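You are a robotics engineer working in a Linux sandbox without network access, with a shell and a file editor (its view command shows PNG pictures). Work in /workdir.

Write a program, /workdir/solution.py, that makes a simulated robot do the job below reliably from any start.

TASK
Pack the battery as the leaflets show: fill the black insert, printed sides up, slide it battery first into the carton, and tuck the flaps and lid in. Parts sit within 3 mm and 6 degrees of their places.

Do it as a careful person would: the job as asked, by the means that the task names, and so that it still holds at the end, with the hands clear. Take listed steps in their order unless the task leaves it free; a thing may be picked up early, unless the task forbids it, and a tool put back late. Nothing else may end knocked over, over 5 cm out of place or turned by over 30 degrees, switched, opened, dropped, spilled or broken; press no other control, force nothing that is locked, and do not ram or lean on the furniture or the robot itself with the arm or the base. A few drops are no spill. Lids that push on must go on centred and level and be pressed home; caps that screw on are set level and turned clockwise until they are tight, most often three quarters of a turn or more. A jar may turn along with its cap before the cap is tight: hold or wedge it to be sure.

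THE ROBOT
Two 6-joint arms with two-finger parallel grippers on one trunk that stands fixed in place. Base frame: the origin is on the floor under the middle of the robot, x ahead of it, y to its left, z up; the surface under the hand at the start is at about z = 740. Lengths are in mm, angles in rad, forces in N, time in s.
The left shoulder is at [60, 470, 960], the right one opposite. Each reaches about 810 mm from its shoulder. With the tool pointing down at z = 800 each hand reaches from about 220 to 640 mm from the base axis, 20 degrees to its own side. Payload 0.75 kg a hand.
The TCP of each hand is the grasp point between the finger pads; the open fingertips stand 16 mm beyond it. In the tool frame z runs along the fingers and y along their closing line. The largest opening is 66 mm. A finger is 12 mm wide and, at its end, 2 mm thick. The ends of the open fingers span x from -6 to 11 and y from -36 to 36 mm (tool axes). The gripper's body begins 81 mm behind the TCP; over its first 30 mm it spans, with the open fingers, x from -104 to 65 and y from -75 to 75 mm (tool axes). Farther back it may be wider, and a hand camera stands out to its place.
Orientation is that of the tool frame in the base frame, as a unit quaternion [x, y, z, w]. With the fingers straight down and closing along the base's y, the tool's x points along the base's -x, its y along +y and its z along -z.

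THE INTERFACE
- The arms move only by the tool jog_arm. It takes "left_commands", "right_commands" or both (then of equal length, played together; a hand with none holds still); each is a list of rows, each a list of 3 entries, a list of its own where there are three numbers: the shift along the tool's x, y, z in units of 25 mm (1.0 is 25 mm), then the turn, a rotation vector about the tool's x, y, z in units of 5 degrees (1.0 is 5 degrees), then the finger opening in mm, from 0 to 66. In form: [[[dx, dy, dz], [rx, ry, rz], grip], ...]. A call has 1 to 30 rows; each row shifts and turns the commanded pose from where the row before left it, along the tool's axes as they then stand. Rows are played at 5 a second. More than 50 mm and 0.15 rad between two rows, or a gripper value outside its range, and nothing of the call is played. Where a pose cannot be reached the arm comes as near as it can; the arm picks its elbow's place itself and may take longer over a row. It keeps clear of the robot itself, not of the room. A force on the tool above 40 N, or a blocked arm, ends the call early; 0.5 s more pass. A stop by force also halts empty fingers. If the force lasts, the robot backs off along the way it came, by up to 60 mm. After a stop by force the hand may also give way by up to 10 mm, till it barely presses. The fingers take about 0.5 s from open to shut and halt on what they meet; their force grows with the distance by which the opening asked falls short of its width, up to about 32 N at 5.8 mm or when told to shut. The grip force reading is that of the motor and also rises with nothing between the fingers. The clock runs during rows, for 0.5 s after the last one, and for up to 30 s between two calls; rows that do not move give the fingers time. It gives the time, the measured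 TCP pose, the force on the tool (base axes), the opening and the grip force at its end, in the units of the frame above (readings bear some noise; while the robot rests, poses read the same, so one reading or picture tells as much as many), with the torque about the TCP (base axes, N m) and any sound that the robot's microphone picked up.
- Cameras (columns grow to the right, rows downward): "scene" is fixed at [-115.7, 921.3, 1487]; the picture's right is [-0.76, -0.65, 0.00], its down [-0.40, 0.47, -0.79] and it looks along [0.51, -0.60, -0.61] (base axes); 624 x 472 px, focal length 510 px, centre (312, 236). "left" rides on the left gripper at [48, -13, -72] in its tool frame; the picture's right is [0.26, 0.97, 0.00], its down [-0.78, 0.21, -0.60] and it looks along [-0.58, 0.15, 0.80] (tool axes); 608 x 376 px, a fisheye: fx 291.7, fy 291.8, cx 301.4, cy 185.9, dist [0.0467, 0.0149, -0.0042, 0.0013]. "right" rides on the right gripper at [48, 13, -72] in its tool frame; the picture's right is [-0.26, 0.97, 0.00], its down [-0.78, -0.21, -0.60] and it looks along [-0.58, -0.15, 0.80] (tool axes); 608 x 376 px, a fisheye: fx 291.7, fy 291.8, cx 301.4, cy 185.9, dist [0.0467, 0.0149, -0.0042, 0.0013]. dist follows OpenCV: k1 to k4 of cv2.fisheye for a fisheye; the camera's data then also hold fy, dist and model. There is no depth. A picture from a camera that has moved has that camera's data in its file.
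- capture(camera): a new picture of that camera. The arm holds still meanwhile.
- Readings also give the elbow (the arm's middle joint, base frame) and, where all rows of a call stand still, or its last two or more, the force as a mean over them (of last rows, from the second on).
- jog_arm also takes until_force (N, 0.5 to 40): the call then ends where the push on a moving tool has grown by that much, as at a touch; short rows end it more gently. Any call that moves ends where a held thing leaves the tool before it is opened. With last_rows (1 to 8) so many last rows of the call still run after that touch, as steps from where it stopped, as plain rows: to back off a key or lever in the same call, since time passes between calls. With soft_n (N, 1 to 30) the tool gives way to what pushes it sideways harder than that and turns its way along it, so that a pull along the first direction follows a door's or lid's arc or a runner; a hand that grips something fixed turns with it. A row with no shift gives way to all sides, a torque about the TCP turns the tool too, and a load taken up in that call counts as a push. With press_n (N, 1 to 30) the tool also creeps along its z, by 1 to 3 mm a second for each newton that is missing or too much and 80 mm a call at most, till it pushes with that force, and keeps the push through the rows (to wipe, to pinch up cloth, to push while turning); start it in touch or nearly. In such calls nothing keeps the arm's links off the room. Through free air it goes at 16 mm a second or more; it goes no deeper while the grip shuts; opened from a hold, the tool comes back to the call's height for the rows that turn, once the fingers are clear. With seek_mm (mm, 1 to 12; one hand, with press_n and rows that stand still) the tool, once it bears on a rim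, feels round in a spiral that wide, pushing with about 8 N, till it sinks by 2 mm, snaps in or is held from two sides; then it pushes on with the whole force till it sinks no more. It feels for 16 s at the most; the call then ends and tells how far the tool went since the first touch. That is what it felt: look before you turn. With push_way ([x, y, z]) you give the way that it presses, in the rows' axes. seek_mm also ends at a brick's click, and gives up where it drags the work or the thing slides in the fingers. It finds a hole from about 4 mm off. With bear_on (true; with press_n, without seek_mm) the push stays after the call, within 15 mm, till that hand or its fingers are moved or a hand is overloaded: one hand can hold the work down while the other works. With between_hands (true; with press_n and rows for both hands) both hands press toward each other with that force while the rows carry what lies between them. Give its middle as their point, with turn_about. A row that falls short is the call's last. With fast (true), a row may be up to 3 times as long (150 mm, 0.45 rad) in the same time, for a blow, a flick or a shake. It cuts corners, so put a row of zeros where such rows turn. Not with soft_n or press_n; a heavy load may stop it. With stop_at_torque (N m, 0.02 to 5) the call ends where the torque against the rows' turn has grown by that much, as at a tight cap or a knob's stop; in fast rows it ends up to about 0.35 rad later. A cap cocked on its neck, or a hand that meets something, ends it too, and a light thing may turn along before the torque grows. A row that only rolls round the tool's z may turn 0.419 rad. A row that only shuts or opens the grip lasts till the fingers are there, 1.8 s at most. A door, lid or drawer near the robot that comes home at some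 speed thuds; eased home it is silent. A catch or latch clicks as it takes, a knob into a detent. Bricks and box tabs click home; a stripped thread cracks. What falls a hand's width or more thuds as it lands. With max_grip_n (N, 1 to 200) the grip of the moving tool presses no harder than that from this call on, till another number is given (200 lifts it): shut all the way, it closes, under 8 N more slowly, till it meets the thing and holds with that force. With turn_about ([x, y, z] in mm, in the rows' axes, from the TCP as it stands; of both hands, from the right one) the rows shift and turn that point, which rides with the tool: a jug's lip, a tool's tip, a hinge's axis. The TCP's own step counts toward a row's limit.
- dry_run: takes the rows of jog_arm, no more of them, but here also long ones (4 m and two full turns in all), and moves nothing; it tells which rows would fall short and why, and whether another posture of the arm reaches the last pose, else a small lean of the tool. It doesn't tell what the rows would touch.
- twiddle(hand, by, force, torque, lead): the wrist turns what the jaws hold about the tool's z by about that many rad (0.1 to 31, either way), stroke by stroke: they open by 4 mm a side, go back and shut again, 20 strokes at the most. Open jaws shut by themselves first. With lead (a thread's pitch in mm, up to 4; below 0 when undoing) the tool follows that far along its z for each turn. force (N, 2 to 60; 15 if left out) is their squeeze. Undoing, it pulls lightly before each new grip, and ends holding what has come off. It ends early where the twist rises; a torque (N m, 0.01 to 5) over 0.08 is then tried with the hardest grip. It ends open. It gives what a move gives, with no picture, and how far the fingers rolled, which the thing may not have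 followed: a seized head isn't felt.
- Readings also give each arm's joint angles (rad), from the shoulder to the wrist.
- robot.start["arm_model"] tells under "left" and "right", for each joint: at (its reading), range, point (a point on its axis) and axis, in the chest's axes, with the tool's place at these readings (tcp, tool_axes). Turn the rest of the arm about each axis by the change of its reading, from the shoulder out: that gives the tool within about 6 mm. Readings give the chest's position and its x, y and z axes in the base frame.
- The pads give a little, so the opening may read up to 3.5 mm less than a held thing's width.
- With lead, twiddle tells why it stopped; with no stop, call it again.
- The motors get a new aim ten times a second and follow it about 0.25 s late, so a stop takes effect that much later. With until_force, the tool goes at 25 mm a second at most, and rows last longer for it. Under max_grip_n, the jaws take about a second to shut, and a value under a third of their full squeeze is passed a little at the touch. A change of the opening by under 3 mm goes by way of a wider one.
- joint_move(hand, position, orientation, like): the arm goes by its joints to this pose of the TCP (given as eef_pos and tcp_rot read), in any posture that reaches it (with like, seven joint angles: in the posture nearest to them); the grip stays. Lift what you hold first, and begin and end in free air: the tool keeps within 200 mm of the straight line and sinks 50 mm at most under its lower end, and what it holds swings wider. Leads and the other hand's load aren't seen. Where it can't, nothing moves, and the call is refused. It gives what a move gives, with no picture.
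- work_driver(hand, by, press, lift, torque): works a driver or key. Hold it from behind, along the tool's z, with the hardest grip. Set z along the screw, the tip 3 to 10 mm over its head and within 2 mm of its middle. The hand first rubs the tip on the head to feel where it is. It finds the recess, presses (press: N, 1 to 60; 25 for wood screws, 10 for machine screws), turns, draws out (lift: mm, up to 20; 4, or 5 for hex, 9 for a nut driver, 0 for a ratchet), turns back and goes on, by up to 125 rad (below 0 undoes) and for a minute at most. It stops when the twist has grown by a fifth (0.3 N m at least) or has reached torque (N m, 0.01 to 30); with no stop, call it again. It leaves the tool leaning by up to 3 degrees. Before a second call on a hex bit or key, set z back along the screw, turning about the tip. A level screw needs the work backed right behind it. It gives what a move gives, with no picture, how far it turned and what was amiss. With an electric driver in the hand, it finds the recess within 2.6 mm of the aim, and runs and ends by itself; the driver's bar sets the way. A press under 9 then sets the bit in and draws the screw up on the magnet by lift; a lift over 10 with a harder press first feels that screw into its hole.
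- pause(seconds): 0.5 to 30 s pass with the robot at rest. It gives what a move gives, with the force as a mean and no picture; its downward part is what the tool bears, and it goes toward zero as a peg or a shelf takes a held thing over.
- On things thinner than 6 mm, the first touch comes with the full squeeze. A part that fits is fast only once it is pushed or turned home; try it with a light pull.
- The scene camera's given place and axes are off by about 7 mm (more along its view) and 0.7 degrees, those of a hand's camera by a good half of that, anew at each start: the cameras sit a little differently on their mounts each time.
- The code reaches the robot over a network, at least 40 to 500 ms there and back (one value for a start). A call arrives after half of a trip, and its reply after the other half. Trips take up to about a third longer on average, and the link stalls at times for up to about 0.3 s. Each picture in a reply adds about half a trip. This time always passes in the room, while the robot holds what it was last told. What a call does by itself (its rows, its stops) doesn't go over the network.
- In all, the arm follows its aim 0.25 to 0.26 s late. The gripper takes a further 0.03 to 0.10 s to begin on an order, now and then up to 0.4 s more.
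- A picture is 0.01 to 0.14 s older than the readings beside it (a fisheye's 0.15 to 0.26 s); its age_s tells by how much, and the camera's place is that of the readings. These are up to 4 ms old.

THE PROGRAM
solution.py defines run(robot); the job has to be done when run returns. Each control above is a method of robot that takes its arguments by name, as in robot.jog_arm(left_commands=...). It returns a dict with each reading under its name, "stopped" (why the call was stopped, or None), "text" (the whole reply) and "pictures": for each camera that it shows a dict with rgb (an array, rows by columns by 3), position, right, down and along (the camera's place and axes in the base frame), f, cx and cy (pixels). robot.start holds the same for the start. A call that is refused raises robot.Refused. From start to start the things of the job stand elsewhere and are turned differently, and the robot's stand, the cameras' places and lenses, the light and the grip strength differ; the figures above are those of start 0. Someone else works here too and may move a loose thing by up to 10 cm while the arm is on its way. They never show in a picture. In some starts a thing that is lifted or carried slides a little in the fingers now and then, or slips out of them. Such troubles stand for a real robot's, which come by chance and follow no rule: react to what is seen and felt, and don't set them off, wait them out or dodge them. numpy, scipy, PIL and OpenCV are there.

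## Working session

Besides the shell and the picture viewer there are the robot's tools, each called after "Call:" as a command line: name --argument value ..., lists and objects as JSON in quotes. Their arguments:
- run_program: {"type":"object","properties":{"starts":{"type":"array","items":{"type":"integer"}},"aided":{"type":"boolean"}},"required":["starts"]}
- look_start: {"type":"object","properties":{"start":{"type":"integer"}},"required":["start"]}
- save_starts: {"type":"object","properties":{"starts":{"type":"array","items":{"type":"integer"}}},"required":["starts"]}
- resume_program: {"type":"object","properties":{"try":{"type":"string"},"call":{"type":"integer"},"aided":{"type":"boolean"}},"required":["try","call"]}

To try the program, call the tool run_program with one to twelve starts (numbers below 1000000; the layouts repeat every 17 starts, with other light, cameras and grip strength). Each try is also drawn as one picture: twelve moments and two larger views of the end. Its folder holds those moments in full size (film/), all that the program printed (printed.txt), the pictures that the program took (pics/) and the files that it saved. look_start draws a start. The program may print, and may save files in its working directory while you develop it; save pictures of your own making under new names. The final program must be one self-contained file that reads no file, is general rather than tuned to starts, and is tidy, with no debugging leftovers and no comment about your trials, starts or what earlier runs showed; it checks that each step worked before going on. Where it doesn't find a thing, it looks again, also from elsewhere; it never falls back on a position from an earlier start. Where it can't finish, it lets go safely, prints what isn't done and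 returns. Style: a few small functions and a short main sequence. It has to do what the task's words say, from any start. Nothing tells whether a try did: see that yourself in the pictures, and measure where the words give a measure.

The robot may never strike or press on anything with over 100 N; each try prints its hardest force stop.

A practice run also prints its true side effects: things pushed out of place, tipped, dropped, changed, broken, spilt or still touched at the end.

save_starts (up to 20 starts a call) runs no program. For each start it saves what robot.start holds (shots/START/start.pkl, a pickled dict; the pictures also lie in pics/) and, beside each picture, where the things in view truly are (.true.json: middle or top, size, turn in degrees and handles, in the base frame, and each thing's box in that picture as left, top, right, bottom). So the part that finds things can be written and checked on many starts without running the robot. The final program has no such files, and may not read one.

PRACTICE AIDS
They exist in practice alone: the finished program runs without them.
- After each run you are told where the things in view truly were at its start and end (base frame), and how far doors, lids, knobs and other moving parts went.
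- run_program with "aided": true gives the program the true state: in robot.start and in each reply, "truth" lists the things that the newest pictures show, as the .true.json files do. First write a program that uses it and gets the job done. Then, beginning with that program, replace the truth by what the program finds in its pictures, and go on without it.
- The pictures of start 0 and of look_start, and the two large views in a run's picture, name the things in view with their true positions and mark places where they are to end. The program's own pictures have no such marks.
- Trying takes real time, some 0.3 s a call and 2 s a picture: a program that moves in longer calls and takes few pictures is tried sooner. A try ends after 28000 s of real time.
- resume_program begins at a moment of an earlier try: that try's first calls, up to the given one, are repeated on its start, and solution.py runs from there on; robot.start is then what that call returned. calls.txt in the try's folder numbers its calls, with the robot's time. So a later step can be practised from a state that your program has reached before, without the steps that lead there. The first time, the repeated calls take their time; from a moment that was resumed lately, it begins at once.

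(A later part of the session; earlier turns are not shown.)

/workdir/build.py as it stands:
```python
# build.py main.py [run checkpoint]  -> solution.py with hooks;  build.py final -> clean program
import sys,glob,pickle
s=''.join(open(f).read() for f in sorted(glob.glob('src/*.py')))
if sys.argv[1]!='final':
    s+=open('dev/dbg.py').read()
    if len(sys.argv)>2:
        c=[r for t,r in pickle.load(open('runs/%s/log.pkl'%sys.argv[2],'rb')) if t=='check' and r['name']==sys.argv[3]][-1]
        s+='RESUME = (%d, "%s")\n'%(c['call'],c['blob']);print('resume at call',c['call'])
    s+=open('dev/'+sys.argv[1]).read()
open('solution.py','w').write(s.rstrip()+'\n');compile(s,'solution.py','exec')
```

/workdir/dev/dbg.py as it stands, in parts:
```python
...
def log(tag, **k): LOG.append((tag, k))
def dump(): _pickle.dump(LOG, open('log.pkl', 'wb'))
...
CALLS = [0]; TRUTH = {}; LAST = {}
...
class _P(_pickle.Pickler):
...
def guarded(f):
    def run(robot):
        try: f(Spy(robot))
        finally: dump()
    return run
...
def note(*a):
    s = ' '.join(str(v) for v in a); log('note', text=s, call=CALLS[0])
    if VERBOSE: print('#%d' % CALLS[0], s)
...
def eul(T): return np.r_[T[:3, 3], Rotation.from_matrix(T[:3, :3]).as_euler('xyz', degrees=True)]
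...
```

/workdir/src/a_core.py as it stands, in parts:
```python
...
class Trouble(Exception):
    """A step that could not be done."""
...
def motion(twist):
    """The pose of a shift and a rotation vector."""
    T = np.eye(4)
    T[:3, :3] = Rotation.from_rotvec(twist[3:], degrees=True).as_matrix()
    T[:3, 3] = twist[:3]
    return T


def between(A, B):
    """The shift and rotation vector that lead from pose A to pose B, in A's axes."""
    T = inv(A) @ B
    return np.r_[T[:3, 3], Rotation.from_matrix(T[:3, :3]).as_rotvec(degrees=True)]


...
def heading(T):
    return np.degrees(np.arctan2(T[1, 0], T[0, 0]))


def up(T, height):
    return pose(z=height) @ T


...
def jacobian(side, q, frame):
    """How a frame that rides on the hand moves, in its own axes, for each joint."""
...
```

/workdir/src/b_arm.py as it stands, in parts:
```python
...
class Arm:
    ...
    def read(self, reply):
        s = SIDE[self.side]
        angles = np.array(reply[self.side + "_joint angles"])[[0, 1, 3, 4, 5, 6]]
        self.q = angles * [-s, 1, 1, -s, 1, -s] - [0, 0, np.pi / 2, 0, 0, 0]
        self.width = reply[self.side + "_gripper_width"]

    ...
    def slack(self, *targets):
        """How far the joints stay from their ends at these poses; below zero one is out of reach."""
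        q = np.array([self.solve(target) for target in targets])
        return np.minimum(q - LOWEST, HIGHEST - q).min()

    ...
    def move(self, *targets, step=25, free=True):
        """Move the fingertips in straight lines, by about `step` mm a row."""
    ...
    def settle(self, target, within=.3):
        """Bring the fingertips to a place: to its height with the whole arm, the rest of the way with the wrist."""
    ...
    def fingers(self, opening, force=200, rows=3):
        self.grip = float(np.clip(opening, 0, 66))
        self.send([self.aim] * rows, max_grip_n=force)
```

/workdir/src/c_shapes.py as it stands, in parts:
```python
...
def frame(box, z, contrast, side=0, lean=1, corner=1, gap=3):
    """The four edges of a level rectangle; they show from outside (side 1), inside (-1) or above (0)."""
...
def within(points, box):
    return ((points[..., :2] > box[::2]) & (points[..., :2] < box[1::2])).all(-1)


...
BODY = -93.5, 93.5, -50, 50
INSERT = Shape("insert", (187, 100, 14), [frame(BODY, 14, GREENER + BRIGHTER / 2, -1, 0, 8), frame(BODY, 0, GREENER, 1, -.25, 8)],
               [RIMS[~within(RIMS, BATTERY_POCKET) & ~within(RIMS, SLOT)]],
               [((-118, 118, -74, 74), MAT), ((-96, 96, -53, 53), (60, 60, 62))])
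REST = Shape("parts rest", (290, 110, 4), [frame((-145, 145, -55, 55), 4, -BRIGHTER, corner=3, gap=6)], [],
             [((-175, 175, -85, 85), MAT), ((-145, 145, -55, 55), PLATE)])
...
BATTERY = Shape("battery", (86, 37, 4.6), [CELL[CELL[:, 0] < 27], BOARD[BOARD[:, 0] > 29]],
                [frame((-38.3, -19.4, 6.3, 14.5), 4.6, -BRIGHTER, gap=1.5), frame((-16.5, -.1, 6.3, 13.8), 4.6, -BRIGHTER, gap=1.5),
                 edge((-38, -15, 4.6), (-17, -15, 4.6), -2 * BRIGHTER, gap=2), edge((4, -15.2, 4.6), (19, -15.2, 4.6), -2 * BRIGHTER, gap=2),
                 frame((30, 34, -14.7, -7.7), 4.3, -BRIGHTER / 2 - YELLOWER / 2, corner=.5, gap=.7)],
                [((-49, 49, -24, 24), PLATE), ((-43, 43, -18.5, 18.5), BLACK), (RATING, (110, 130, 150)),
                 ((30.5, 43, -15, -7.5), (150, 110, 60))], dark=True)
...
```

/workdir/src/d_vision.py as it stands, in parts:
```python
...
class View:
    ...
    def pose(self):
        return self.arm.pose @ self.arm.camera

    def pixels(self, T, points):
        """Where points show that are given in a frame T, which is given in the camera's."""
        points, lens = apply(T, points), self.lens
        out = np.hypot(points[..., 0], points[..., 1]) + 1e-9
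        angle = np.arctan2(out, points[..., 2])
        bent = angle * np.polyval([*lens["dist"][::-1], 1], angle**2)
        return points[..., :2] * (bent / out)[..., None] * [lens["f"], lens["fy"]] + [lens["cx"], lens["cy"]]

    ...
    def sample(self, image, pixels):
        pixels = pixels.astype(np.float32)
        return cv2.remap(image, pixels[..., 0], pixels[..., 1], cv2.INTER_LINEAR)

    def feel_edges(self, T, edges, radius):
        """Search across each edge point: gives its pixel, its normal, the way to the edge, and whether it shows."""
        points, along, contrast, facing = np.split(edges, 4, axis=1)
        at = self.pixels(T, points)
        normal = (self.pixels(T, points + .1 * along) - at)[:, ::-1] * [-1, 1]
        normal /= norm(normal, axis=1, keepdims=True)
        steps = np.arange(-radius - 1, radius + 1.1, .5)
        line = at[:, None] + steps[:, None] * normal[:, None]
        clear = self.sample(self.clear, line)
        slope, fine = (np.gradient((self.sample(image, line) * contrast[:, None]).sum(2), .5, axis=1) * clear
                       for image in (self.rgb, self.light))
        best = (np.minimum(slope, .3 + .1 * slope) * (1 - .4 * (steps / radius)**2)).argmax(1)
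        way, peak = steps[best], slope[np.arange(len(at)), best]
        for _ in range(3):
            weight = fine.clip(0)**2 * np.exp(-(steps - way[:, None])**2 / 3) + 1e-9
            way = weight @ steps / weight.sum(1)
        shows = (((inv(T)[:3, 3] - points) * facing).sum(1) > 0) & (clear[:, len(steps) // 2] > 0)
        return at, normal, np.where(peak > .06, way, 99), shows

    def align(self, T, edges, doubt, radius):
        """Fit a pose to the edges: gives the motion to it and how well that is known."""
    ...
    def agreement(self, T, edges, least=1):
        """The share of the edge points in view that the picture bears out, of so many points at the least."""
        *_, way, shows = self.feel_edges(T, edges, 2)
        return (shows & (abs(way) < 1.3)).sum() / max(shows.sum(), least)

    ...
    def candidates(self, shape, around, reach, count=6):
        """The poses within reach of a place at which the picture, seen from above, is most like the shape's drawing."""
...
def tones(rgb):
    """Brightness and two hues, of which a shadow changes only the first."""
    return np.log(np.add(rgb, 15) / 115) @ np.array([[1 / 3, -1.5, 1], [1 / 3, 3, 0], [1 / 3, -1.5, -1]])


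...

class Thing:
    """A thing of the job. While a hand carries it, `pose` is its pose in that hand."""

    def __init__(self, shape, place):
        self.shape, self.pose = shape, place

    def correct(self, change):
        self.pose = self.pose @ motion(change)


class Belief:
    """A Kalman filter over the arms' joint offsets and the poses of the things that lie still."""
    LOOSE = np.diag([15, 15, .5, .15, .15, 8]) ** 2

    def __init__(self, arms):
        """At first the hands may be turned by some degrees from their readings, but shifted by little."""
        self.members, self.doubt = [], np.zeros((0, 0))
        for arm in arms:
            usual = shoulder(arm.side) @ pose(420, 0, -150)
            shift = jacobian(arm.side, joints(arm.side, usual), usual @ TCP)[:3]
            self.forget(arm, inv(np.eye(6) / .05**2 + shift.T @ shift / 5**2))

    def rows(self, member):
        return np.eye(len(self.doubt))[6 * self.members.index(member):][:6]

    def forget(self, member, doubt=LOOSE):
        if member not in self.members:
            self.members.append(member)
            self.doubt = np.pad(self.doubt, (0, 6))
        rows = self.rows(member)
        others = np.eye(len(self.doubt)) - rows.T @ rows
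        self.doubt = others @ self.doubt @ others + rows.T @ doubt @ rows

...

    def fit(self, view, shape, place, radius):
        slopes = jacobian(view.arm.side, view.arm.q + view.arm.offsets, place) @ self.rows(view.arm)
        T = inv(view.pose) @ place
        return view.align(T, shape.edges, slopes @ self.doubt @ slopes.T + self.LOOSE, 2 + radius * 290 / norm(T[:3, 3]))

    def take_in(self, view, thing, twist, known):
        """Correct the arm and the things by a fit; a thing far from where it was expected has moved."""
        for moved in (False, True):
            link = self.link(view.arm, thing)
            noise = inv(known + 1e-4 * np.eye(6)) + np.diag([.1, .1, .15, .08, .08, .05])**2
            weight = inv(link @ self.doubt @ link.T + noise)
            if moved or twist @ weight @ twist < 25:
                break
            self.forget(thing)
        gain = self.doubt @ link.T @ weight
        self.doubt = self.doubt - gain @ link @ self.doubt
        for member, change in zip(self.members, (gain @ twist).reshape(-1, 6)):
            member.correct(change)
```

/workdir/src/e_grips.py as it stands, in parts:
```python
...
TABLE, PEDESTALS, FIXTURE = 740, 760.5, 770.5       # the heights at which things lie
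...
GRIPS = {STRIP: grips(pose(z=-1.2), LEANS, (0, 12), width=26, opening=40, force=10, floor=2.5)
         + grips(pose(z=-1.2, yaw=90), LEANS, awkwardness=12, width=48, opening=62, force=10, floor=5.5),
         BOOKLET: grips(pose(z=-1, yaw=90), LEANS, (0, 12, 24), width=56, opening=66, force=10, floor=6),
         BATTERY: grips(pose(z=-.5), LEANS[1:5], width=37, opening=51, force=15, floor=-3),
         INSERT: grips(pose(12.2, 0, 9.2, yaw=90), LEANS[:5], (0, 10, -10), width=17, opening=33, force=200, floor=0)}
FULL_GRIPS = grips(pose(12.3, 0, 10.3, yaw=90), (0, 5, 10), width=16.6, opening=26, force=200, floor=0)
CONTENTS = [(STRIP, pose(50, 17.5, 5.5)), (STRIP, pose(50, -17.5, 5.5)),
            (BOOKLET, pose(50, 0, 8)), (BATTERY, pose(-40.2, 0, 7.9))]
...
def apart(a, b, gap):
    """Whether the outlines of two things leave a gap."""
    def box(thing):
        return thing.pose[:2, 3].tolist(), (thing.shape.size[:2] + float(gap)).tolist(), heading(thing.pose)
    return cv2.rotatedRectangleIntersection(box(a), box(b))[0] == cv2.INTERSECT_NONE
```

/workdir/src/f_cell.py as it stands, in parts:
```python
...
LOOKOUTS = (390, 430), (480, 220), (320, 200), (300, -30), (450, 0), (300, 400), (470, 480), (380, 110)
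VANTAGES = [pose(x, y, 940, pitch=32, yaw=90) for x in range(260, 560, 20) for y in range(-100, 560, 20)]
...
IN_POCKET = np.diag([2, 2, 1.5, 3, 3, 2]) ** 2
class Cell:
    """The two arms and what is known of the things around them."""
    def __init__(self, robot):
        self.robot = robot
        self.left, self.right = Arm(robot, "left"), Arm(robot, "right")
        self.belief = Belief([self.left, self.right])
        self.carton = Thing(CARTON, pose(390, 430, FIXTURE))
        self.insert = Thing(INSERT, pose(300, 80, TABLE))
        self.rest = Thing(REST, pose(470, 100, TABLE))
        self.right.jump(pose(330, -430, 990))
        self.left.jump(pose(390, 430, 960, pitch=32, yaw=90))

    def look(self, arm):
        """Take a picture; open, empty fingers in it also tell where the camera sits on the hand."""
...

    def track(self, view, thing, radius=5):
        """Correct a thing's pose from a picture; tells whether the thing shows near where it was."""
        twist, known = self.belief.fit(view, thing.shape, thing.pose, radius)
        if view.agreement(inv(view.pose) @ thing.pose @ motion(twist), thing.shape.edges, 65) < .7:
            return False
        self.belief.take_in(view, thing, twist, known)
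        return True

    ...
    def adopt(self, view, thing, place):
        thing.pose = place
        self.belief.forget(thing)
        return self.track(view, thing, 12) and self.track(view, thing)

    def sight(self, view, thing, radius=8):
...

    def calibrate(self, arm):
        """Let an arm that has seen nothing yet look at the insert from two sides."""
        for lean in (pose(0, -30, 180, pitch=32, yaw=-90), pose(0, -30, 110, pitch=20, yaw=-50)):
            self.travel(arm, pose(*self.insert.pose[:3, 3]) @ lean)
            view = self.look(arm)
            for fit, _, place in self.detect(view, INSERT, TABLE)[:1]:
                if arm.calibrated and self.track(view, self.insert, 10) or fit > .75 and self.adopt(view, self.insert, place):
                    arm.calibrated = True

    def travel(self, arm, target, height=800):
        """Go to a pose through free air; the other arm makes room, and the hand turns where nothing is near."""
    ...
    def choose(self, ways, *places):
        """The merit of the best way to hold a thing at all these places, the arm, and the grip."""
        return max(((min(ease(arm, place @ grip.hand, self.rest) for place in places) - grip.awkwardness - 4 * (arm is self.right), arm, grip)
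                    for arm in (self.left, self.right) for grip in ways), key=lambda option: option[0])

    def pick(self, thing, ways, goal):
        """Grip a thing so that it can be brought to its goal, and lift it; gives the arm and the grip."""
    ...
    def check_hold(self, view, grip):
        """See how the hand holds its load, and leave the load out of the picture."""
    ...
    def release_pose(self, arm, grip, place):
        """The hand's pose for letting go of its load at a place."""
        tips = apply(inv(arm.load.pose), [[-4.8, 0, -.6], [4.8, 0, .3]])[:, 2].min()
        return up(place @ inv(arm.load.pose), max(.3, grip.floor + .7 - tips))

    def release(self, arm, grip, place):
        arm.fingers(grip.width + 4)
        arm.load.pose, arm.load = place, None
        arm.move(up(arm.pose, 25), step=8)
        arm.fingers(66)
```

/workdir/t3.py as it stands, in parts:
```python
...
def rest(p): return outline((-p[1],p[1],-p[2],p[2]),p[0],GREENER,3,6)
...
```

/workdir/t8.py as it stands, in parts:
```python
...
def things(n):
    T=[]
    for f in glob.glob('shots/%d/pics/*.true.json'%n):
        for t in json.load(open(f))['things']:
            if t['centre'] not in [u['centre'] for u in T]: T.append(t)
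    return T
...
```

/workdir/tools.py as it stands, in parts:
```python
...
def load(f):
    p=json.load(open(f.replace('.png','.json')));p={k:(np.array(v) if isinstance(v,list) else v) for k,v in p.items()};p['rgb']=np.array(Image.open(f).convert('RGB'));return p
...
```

View /workdir/v/a.png

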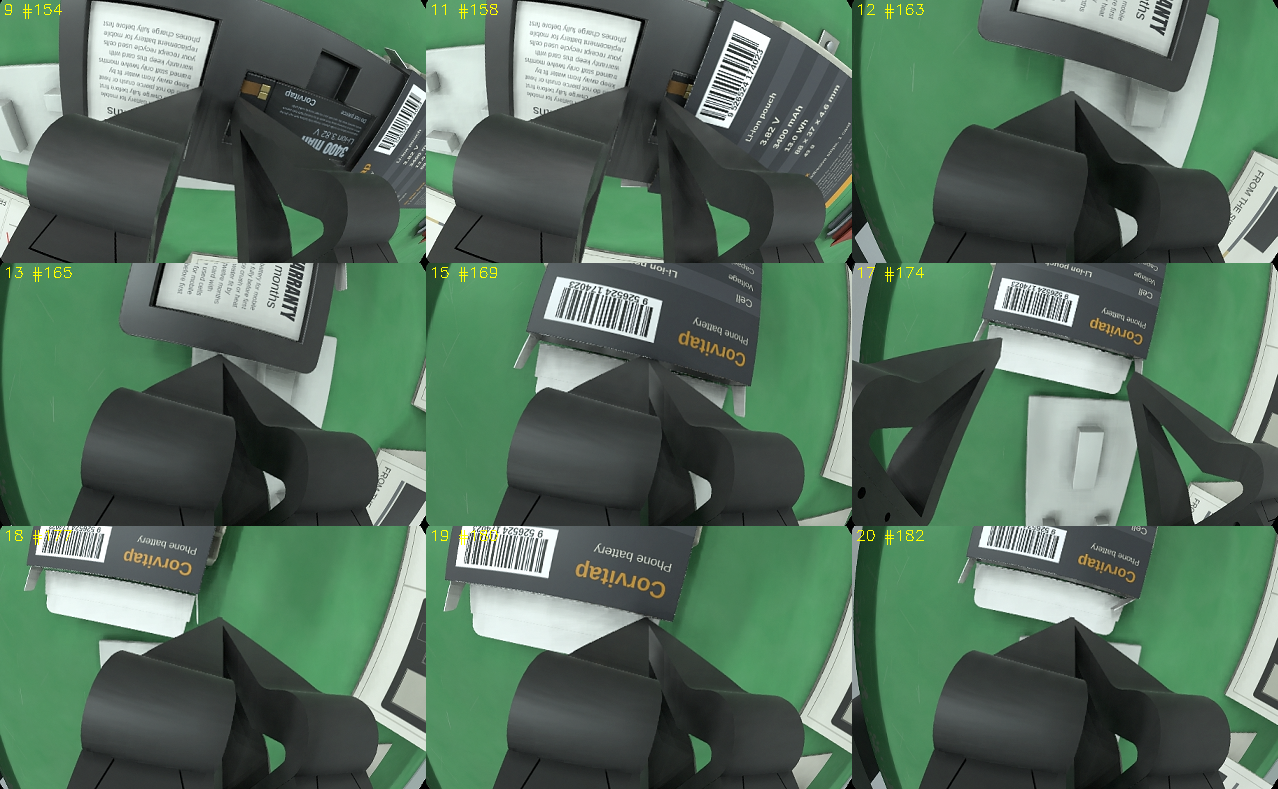

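```bash
cd /workdir; cp -r src src_v1; python3 - <<'E'
import re
p='src/d_vision.py';s=open(p).read()
s=s.replace('''    def feel_edges(self''','''    def colours(self, frame, points):
        """The colours at points that are given in a frame."""
        return self.sample(self.rgb, self.pixels(inv(self.pose) @ frame, points))

    def feel_edges(self''')
s=s.replace('''class Thing:
    """A thing of the job. While a hand carries it, `pose` is its pose in that hand."""

    def __init__(self, shape, place):
        self.shape, self.pose = shape, place
''','''LEVEL = np.diag([15, 15, .5, .15, .15, 8]) ** 2     # the doubt about a thing that lies flat at a known height
ASTRAY = np.diag([15, 15, 8, 5, 5, 8]) ** 2         # and about one that fell or was moved


class Thing:
    """A thing of the job. While a hand carries it, `pose` is its pose in that hand."""

    def __init__(self, shape, place, seat=None):
        self.shape, self.pose, self.seat = shape, place, seat
        self.doubt, self.lost, self.origin = LEVEL, False, place

    def lose(self):
        self.doubt, self.lost = ASTRAY, True
''')
s=s.replace('''    LOOSE = np.diag([15, 15, .5, .15, .15, 8]) ** 2
''','')
s=s.replace('''    def forget(self, member, doubt=LOOSE):''','''    def forget(self, member, doubt):''')
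s=s.replace('''    def fit(self, view, shape, place, radius):
        slopes = jacobian(view.arm.side, view.arm.q + view.arm.offsets, place) @ self.rows(view.arm)
        T = inv(view.pose) @ place
        return view.align(T, shape.edges, slopes @ self.doubt @ slopes.T + self.LOOSE, 2 + radius * 290 / norm(T[:3, 3]))
''','''    def fit(self, view, edges, place, doubt, radius):
        slopes = jacobian(view.arm.side, view.arm.q + view.arm.offsets, place) @ self.rows(view.arm)
        T = inv(view.pose) @ place
        return view.align(T, edges, slopes @ self.doubt @ slopes.T + doubt, 2 + radius * 290 / norm(T[:3, 3]))
''')
s=s.replace("            self.forget(thing)\n        gain","            self.forget(thing, thing.doubt)\n        gain")
open(p,'w').write(s)

p='src/f_cell.py';s=open(p).read()
a=s.index('    def track(');b=s.index('    def calibrate(')
s=s[:a]+'''    def edges(self, shape, place):
        """The edges that a thing shows at a place."""
        return shape.on_black if within((inv(self.insert.pose) @ place)[:3, 3], BODY) else shape.edges

    def track(self, view, thing, radius=5):
        """Correct a thing's pose from a picture; tells whether the thing shows near where it was."""
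        edges = self.edges(thing.shape, thing.pose)
        twist, known = self.belief.fit(view, edges, thing.pose, thing.doubt, radius)
        if view.agreement(inv(view.pose) @ thing.pose @ motion(twist), edges, 65) < .7:
            return False
        self.belief.take_in(view, thing, twist, known)
        return True

    def detect(self, view, thing):
        """Where a thing may lie in a picture, best first: how well it fits, how much of it shows, and its pose."""
        found, shape = [], thing.shape
        for place in view.candidates(shape, pose(*view.pose[:2, 3], thing.pose[2, 3]), 170 + shape.size.max() / 2):
            edges = self.edges(shape, place)
            twist, _ = self.belief.fit(view, edges, place, thing.doubt, shape.size.max() / 14)
            T = inv(view.pose) @ place @ motion(twist)
            found.append(((view.agreement(T, edges, 45) + view.agreement(T, shape.marks, 20)) / 2,
                          view.share(T, shape), place @ motion(twist * (thing.doubt.diagonal() > 1))))
        return sorted(found, key=lambda entry: -entry[0])

    def adopt(self, view, thing, place):
        thing.pose = place
        self.belief.forget(thing, thing.doubt)
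        return self.track(view, thing, 12) and self.track(view, thing)

    def sight(self, view, thing, radius=8):
        """Correct the pose of a thing that must be in view, near where it was."""
        if not self.track(view, thing, radius) and not any(
                fit > .8 and norm(between(thing.pose, place)) < 25 and self.adopt(view, thing, place)
                for fit, _, place in self.detect(view, thing)):
            thing.lose()
            raise Trouble("the %s is not where it was" % thing.shape.name)

    def search(self, thing, wanted=lambda place: True):
        """Look for a thing from above: where it was, wherever something like it shows, and all over the table."""
        arm, shape, was = self.left, thing.shape, thing.pose
        hints = [was] + [pose(x, y, was[2, 3], yaw=90) for x, y in sorted(LOOKOUTS, key=lambda spot: norm(spot - was[:2, 3]))]
        spots = [spot for spot in VANTAGES if arm.slack(spot) > .1]
        for turn in range(14):
            view = self.look(arm)
            for other in (self.carton, self.insert, self.rest):
                if other is not thing and other in self.belief.members and not other.lost:
                    self.track(view, other, 10)
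            for fit, share, place in self.detect(view, thing):
                if wanted(place) and fit > .83 and share > .8 and self.adopt(view, thing, place):
                    thing.lost = False
                    return thing
                if wanted(place) and fit > .75 and turn % 3 != 2:
                    hints.insert(0, place)
                    break
            hint = hints.pop(0) if hints else was
            best = max(spots, key=lambda spot: view.share(inv(spot @ arm.camera) @ hint, shape, 20) - norm((spot - hint)[:3, 3]) / 500)
            spots = [spot for spot in spots if norm((spot - best)[:3, 3]) > 30]
            self.travel(arm, best)
        raise Trouble("the %s was not found" % shape.name)

'''+s[b:]
s=s.replace("self.detect(view, INSERT, TABLE)[:1]","self.detect(view, self.insert)[:1]")
s=s.replace('''        self.belief.forget(thing)
        arm.load, thing.pose = thing, inv(arm.pose) @ thing.pose
''','''        arm.load, thing.origin, thing.pose = thing, thing.pose, inv(arm.pose) @ thing.pose
        self.belief.forget(thing, LEVEL)
''')
s=s.replace('''    def release(self, arm, grip, place):
        arm.fingers(grip.width + 4)
        arm.load.pose, arm.load = place, None
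        arm.move(up(arm.pose, 25), step=8)
        arm.fingers(66)
''','''    def release(self, arm, place):
        arm.fingers(arm.width + 5)
        arm.load.pose, arm.load.doubt, arm.load = place, LEVEL, None
        self.lift(arm, 25)

    def lift(self, arm, height):
        arm.move(up(arm.pose, height), step=8)
        arm.fingers(66)

    def let_go(self):
        """Put back what a hand still holds, note where a fallen thing may lie, and lift the hands."""
        for arm in (self.left, self.right):
            thing = arm.load
            if thing and arm.width > arm.grip + 2:
                self.travel(arm, up(thing.origin, 15) @ inv(thing.pose), 790)
                arm.move(up(thing.origin, 1) @ inv(thing.pose), step=5, free=False)
                self.release(arm, thing.origin)
            elif thing:
                place = arm.pose @ thing.pose
                thing.pose, arm.load = pose(*place[:2, 3], TABLE + 8, yaw=heading(place)), None
            if thing:
                thing.lose()
            if arm.pose[2, 3] < 840:
                self.lift(arm, 850 - arm.pose[2, 3])
''')
s=s.replace('''        self.rest = Thing(REST, pose(470, 100, TABLE))
''','''        self.rest = Thing(REST, pose(470, 100, TABLE))
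        self.parts = []
''')
open(p,'w').write(s)
E
cat > src/g_job.py <<'E'


# ---------------------------------------------------------------- filling the insert

def survey(cell):
    """Find the carton, the insert, the parts rest and the parts on it."""
    cell.search(cell.carton)
    cell.search(cell.insert)
    cell.search(cell.rest, lambda place: heading(place) < 0)
    cell.parts = []
    for shape, _ in CONTENTS:
        cell.parts.append(find_part(cell, Thing(shape, up(cell.rest.pose, PEDESTALS - TABLE))))
    cell.parts[:2] = sorted(cell.parts[:2], key=lambda part: -part.pose[0, 3])
    for part, (_, seat) in zip(cell.parts, CONTENTS):
        part.seat = seat


def find_part(cell, part):
    twins = [other for other in cell.parts if other is not part and other.shape is part.shape]
    return cell.search(part, lambda place: all(norm(place[:2, 3] - twin.pose[:2, 3]) > 12 for twin in twins))


def set_out_insert(cell):
    """Bring the empty insert to where all its pockets are within easy reach, unless it lies well."""
    def merit(place):
        return (sum(cell.choose(GRIPS[part.shape], part.pose, place @ part.seat)[0] for part in cell.parts)
                + cell.choose(FULL_GRIPS, place, entry(cell.carton, 0), entry(cell.carton, 87))[0])

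    insert = cell.insert
    places = [cell.rest.pose @ pose(along, -aside) for along in range(-150, 101, 50) for aside in (120, 150, 190)]
    places = [pose(*place[:2, 3], TABLE, yaw=heading(place)) for place in places if apart(Thing(INSERT, place), cell.carton, 80)]
    best = max(places, key=lambda place: merit(place) + cell.choose(GRIPS[INSERT], insert.pose, place)[0])
    if merit(insert.pose) < merit(best) - 8 or abs(heading(insert.pose) + 90) > 30:
        arm, grip = cell.pick(insert, GRIPS[INSERT], best)
        cell.travel(arm, up(best, 10) @ inv(insert.pose), 790)
        cell.check_hold(cell.look(arm), grip)
        arm.move(cell.release_pose(arm, grip, best), step=5)
        cell.release(arm, best)
        cell.sight(cell.look(arm), insert)


def misfit(cell, view, part):
    """How a part lies off its seat in the insert, or None if it doesn't show near it."""
    cell.track(view, cell.insert)
    seat, edges = inv(view.pose) @ cell.insert.pose @ part.seat, part.shape.on_black
    twist, _ = view.align(seat, edges, IN_POCKET, 12)
    return twist if view.agreement(seat @ motion(twist), edges, 36) > .7 else None


def fill(cell, part):
    """Put a part into its pocket."""
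    insert = cell.insert
    arm, grip = cell.pick(part, GRIPS[part.shape], insert.pose @ part.seat)
    for height in (25, 8):
        cell.travel(arm, up(cell.release_pose(arm, grip, insert.pose @ part.seat), height), 780 if height > 10 else 0)
        view = cell.look(arm)
        cell.check_hold(view, grip)
        cell.sight(view, insert)
    hand = cell.release_pose(arm, grip, insert.pose @ part.seat)
    if part.shape is BATTERY:
        arm.settle(up(hand, 8))
    arm.move(hand, step=5)
    arm.settle(hand)
    cell.release(arm, insert.pose @ part.seat)
    off = misfit(cell, cell.look(arm), part)
    if off is None or (abs(off) > SEATED).any():
        part.lose()
        raise Trouble("the %s does not lie in its pocket" % part.shape.name)


# ---------------------------------------------------------------- loading the carton

def mouth(carton):
    """The frame of the carton's mouth: on its lower edge, with y into the carton."""
    return carton.pose @ pose(0, 99, 0, yaw=180)


def entry(carton, depth, lift=2.6):
    """The insert's pose when its battery end is so deep in the carton."""
    return mouth(carton) @ pose(0, depth - 93.5, lift, yaw=-90)


def fingertip(x, y, z, pitch=20):
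    """The pose of the shut hand, its camera toward the carton, with the leading corner of its tip at a point."""
    return pose(x, y, z, pitch=pitch, yaw=-90) @ pose(4.8)


def sight_carton(cell, hand):
    """Look at the carton's mouth from a hand pose in the mouth's frame."""
    cell.travel(cell.left, mouth(cell.carton) @ hand, 805)
    view = cell.look(cell.left)
    cell.sight(view, cell.carton, 12)
    return view


def slide_in(cell, arm, depth, lift):
    """Slide the held insert to a depth; where it catches, draw back and try higher and lower."""
    for higher in (0, 1.5, -1.3, 2.7):
        if higher:
            arm.move(entry(cell.carton, reached - 6, lift + higher) @ inv(cell.insert.pose), step=4, free=False)
        arm.move(entry(cell.carton, depth, lift + higher) @ inv(cell.insert.pose), step=4, free=False)
        reached = (inv(mouth(cell.carton)) @ arm.pose @ cell.insert.pose)[1, 3] + 93.5
        if reached > depth - 5:
            return
    arm.move(entry(cell.carton, -25) @ inv(cell.insert.pose), step=5, free=False)
    raise Trouble("the insert catches in the carton's mouth")


def start_insert(cell):
    """Carry the full insert by its middle rib and slide it so far into the carton that it lies there by itself."""
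    insert, carton = cell.insert, cell.carton
    for hand in (pose(0, 20, 100, pitch=25, yaw=-90), pose(20, 0, 50, pitch=10, yaw=-90)):
        sight_carton(cell, hand)
    arm, grip = cell.pick(insert, FULL_GRIPS, entry(carton, 87))
    cell.travel(arm, entry(carton, -45, 6) @ inv(insert.pose), 790)
    for depth, lift in ((-12, 4), (-3, 2.6), (-3, 2.6)):
        view = cell.look(arm)
        cell.check_hold(view, grip)
        cell.track(view, carton)
        arm.move(entry(carton, depth, lift) @ inv(insert.pose), step=4)
    arm.settle(entry(carton, -3) @ inv(insert.pose), .8)
    for depth, lift in ((9, 2.6), (45, 2.4), (88, 2.2)):
        slide_in(cell, arm, depth, lift)
    cell.release(arm, entry(carton, 88, 1))


def push_home(cell):
    """Push the insert in with the shut fingertips, in strokes that rise, so that they lift it where it catches."""
    arm, at = cell.left, mouth(cell.carton)
    arm.grip = 0
    cell.travel(arm, at @ fingertip(0, -115, 6, 15), 810)
    for _ in range(4):
        reached = (inv(at) @ arm.pose @ pose(-4.8))[1, 3]
        if reached > 1.5:
            break
        stops = np.linspace(reached, 10, 2 + int((10 - reached) / 30))
        arm.move(*[at @ fingertip(0, y, z, np.interp(y, [-110, -15], [15, 35])) for start, end in zip(stops, stops[1:])
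                   for y, z in ((start - 3, 6), (end, 10))], step=6, free=False)
    else:
        raise Trouble("the insert does not go all the way in")
    arm.move(at @ fingertip(0, -15, 9, 35), at @ fingertip(0, -25, 40))


# ---------------------------------------------------------------- shutting the carton

def open_flaps(cell):
    """The sides whose flaps still stand out over the mat."""
    cell.left.grip = 0
    view = sight_carton(cell, fingertip(0, -28, 40))
    beside = np.array([[(side * (54 + out / 4), -out, z) for out in (8, 10, 12) for z in (9, 11, 13)] for side in (1, -1)])
    green = np.median(tones(view.colours(mouth(cell.carton), beside))[..., 1], axis=1)
    return [side for side, tone in zip((1, -1), green) if tone < .6]


def fold_flaps(cell):
    """Sweep each side flap round into the mouth."""
    arm = cell.left
    arm.grip = 0
    for side in (1, -1):
        sight_carton(cell, fingertip(side * 72, -8, 35))
        at = mouth(cell.carton)
        arm.move(at @ fingertip(side * 72, -8, 8), step=6)
        arm.move(*[at @ fingertip(side * x, y, 8) for x, y in ((58, -9), (50, -8), (44, -5), (43, 0), (43, 3))], step=5, free=False)
        arm.move(at @ fingertip(side * 36, -20, 10), at @ fingertip(side * 30, -20, 35), step=8)
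    if open_flaps(cell):
        raise Trouble("a side flap still stands open")


def white_band(cell):
    """From where to where along the carton the white lid and its tongue show from above."""
    cell.left.grip = 0
    view = sight_carton(cell, fingertip(0, -28, 40))
    ys = np.arange(-24, 16, .25)
    points = np.array([[(x, y, 19) for x in range(8, 44, 3)] for y in ys])
    white = np.median(view.colours(mouth(cell.carton), points).min(2), axis=1)
    band = ys[white > .6 * white.max()]
    return band.min(), band.max()


def tuck_lid(cell):
    """Bend the tongue over with one leaning finger, then raise the lid from below and press it shut."""
    arm, finger = cell.left, pose(roll=38) @ pose(0, 20, 0)
    arm.grip = 40
    sight_carton(cell, pose(0, -40, 35) @ finger)
    at = mouth(cell.carton)
    arm.move(at @ pose(0, -40, -8) @ finger, step=8)
    for stroke in (((-26, -7), (-25, 0), (-23, 7), (-19, 13), (-14, 15), (-11, 13), (-9, 11)),
                   ((-27, 14), (-27, -5)),
                   ((-14, -4), (-13, 1), (-11.5, 5), (-9.5, 7.5), (-7.5, 9), (-5, 10), (7, 10))):
        arm.move(*[at @ pose(0, y, z) @ finger for y, z in stroke], step=4, free=False)
    arm.move(at @ pose(0, -18, 10) @ finger, at @ pose(0, -22, 35) @ finger, step=8)
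    outer, inner = white_band(cell)
    if outer < -8 or inner > 2.5:
        raise Trouble("the lid is not tucked in")
E
cat > src/h_main.py <<'E'


# ---------------------------------------------------------------- the job

def persist(cell, step, *things):
    """Do a step; after a trouble, let go, find what has gone astray, and try again."""
    for tries_left in range(4, -1, -1):
        try:
            for thing in (cell.carton, cell.insert):
                if thing.lost:
                    cell.search(thing)
            for part in things:
                if part.lost:
                    find_part(cell, part)
            return step(cell, *things)
        except Trouble as trouble:
            if not tries_left:
                raise
            print("Trying again:", trouble)
            cell.let_go()


def run(robot):
    cell = Cell(robot)
    try:
        persist(cell, survey)
        persist(cell, set_out_insert)
        for part in cell.parts:
            persist(cell, fill, part)
        for step in (start_insert, push_home, fold_flaps, tuck_lid):
            persist(cell, step)
        print("The battery is packed.")
    except Trouble as trouble:
        print("Not finished:", trouble)
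    cell.let_go()
    cell.travel(cell.left, pose(330, 430, 990))
E
sed -i 's/^IN_POCKET = .*/&\nSEATED = 2.4, 2.4, 1.3, 2, 2, 5/' src/f_cell.py
cat > dev/z1.py <<'E'
_persist = persist
def persist(cell, step, *things):
    TAG[0] = step.__name__[:5] + (things[0].shape.name[:3] if things else '')
    checkpoint_quiet(step.__name__ + (str(cell.parts.index(things[0])) if things else ''), cell)
    return _persist(cell, step, *things)
def checkpoint_quiet(tag, *state):
    f = _io.BytesIO(); _P(f).dump(state); log('check', name=tag, call=CALLS[0], blob=_b64.b64encode(_zl.compress(f.getvalue())).decode())
_misfit = misfit
def misfit(cell, view, part):
    r = _misfit(cell, view, part); note('misfit', part.shape.name, LAST['fit'][0], '%d/%d' % LAST['fit'][2:]); log('fit', call=CALLS[0], shape=part.shape.name, T=LAST['T'], ok=r is not None); return r
_band = white_band
def white_band(cell):
    r = _band(cell); note('band', r); return r
_slide = slide_in
def slide_in(cell, arm, depth, lift):
    n = CALLS[0]; _slide(cell, arm, depth, lift); note('slide', depth, CALLS[0] - n, eul(inv(entry(cell.carton, depth, lift)) @ arm.pose @ cell.insert.pose))
_print = print
def print(*a): _print('#%d' % CALLS[0], *a); note('PRINT', *a)
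run = guarded(run)
E
python3 build.py z1.py; cat off.py | head -20
```

```text
# offline helpers
from tools import pickle,save,tile,zoom,plot
import glob
for f in('a_core','b_arm','c_shapes','d_vision'): exec(open('src/%s.py'%f).read())
np.set_printoptions(precision=2,suppress=True,linewidth=200)
class Rb: start=pickle.load(open('/workdir/shots/0/start.pkl','rb'))
def pics(run): return [r for t,r in pickle.load(open('runs/%s/log.pkl'%run,'rb')) if t=='pic']
def mount(arm,view):
    T=inv(arm.camera);tw,known,met,shown=view.align(T,finger_edges(arm.width),arm.camera_doubt,min(24,2+8*arm.camera_doubt[0,0]**.5))
    if met>.5*shown: arm.camera=inv(T@motion(tw));arm.camera_doubt=inv(inv(arm.camera_doubt)+known)
    return tw,met,shown
def mkview(arm,r,cal=False):
    if hasattr(arm,'last'): arm.travel+=norm(between(links(arm.side,arm.last)[-1],links(arm.side,r['q'])[-1])*[1,1,1,3,3,3])
    arm.last=arm.q=r['q'];arm.width=r['width'];v=View(arm,r['picture'])
    if cal: v.cal=mount(arm,v)
    for h in finger_hulls(arm.width): v.hide(inv(arm.camera),h)
    return v
NAMES={'insert':'pocket insert','parts rest':'parts rest','strip pack':'adhesive strip pack','booklet':'warranty booklet','battery':'replacement battery','carton':'open battery carton'}
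def truths(P):
    T={}
```

```bash
cd /workdir; sed -i 's/if tone < .6\]/if tone < .9]/' src/g_job.py; python3 build.py z1.py
```

```text
(no output)
```

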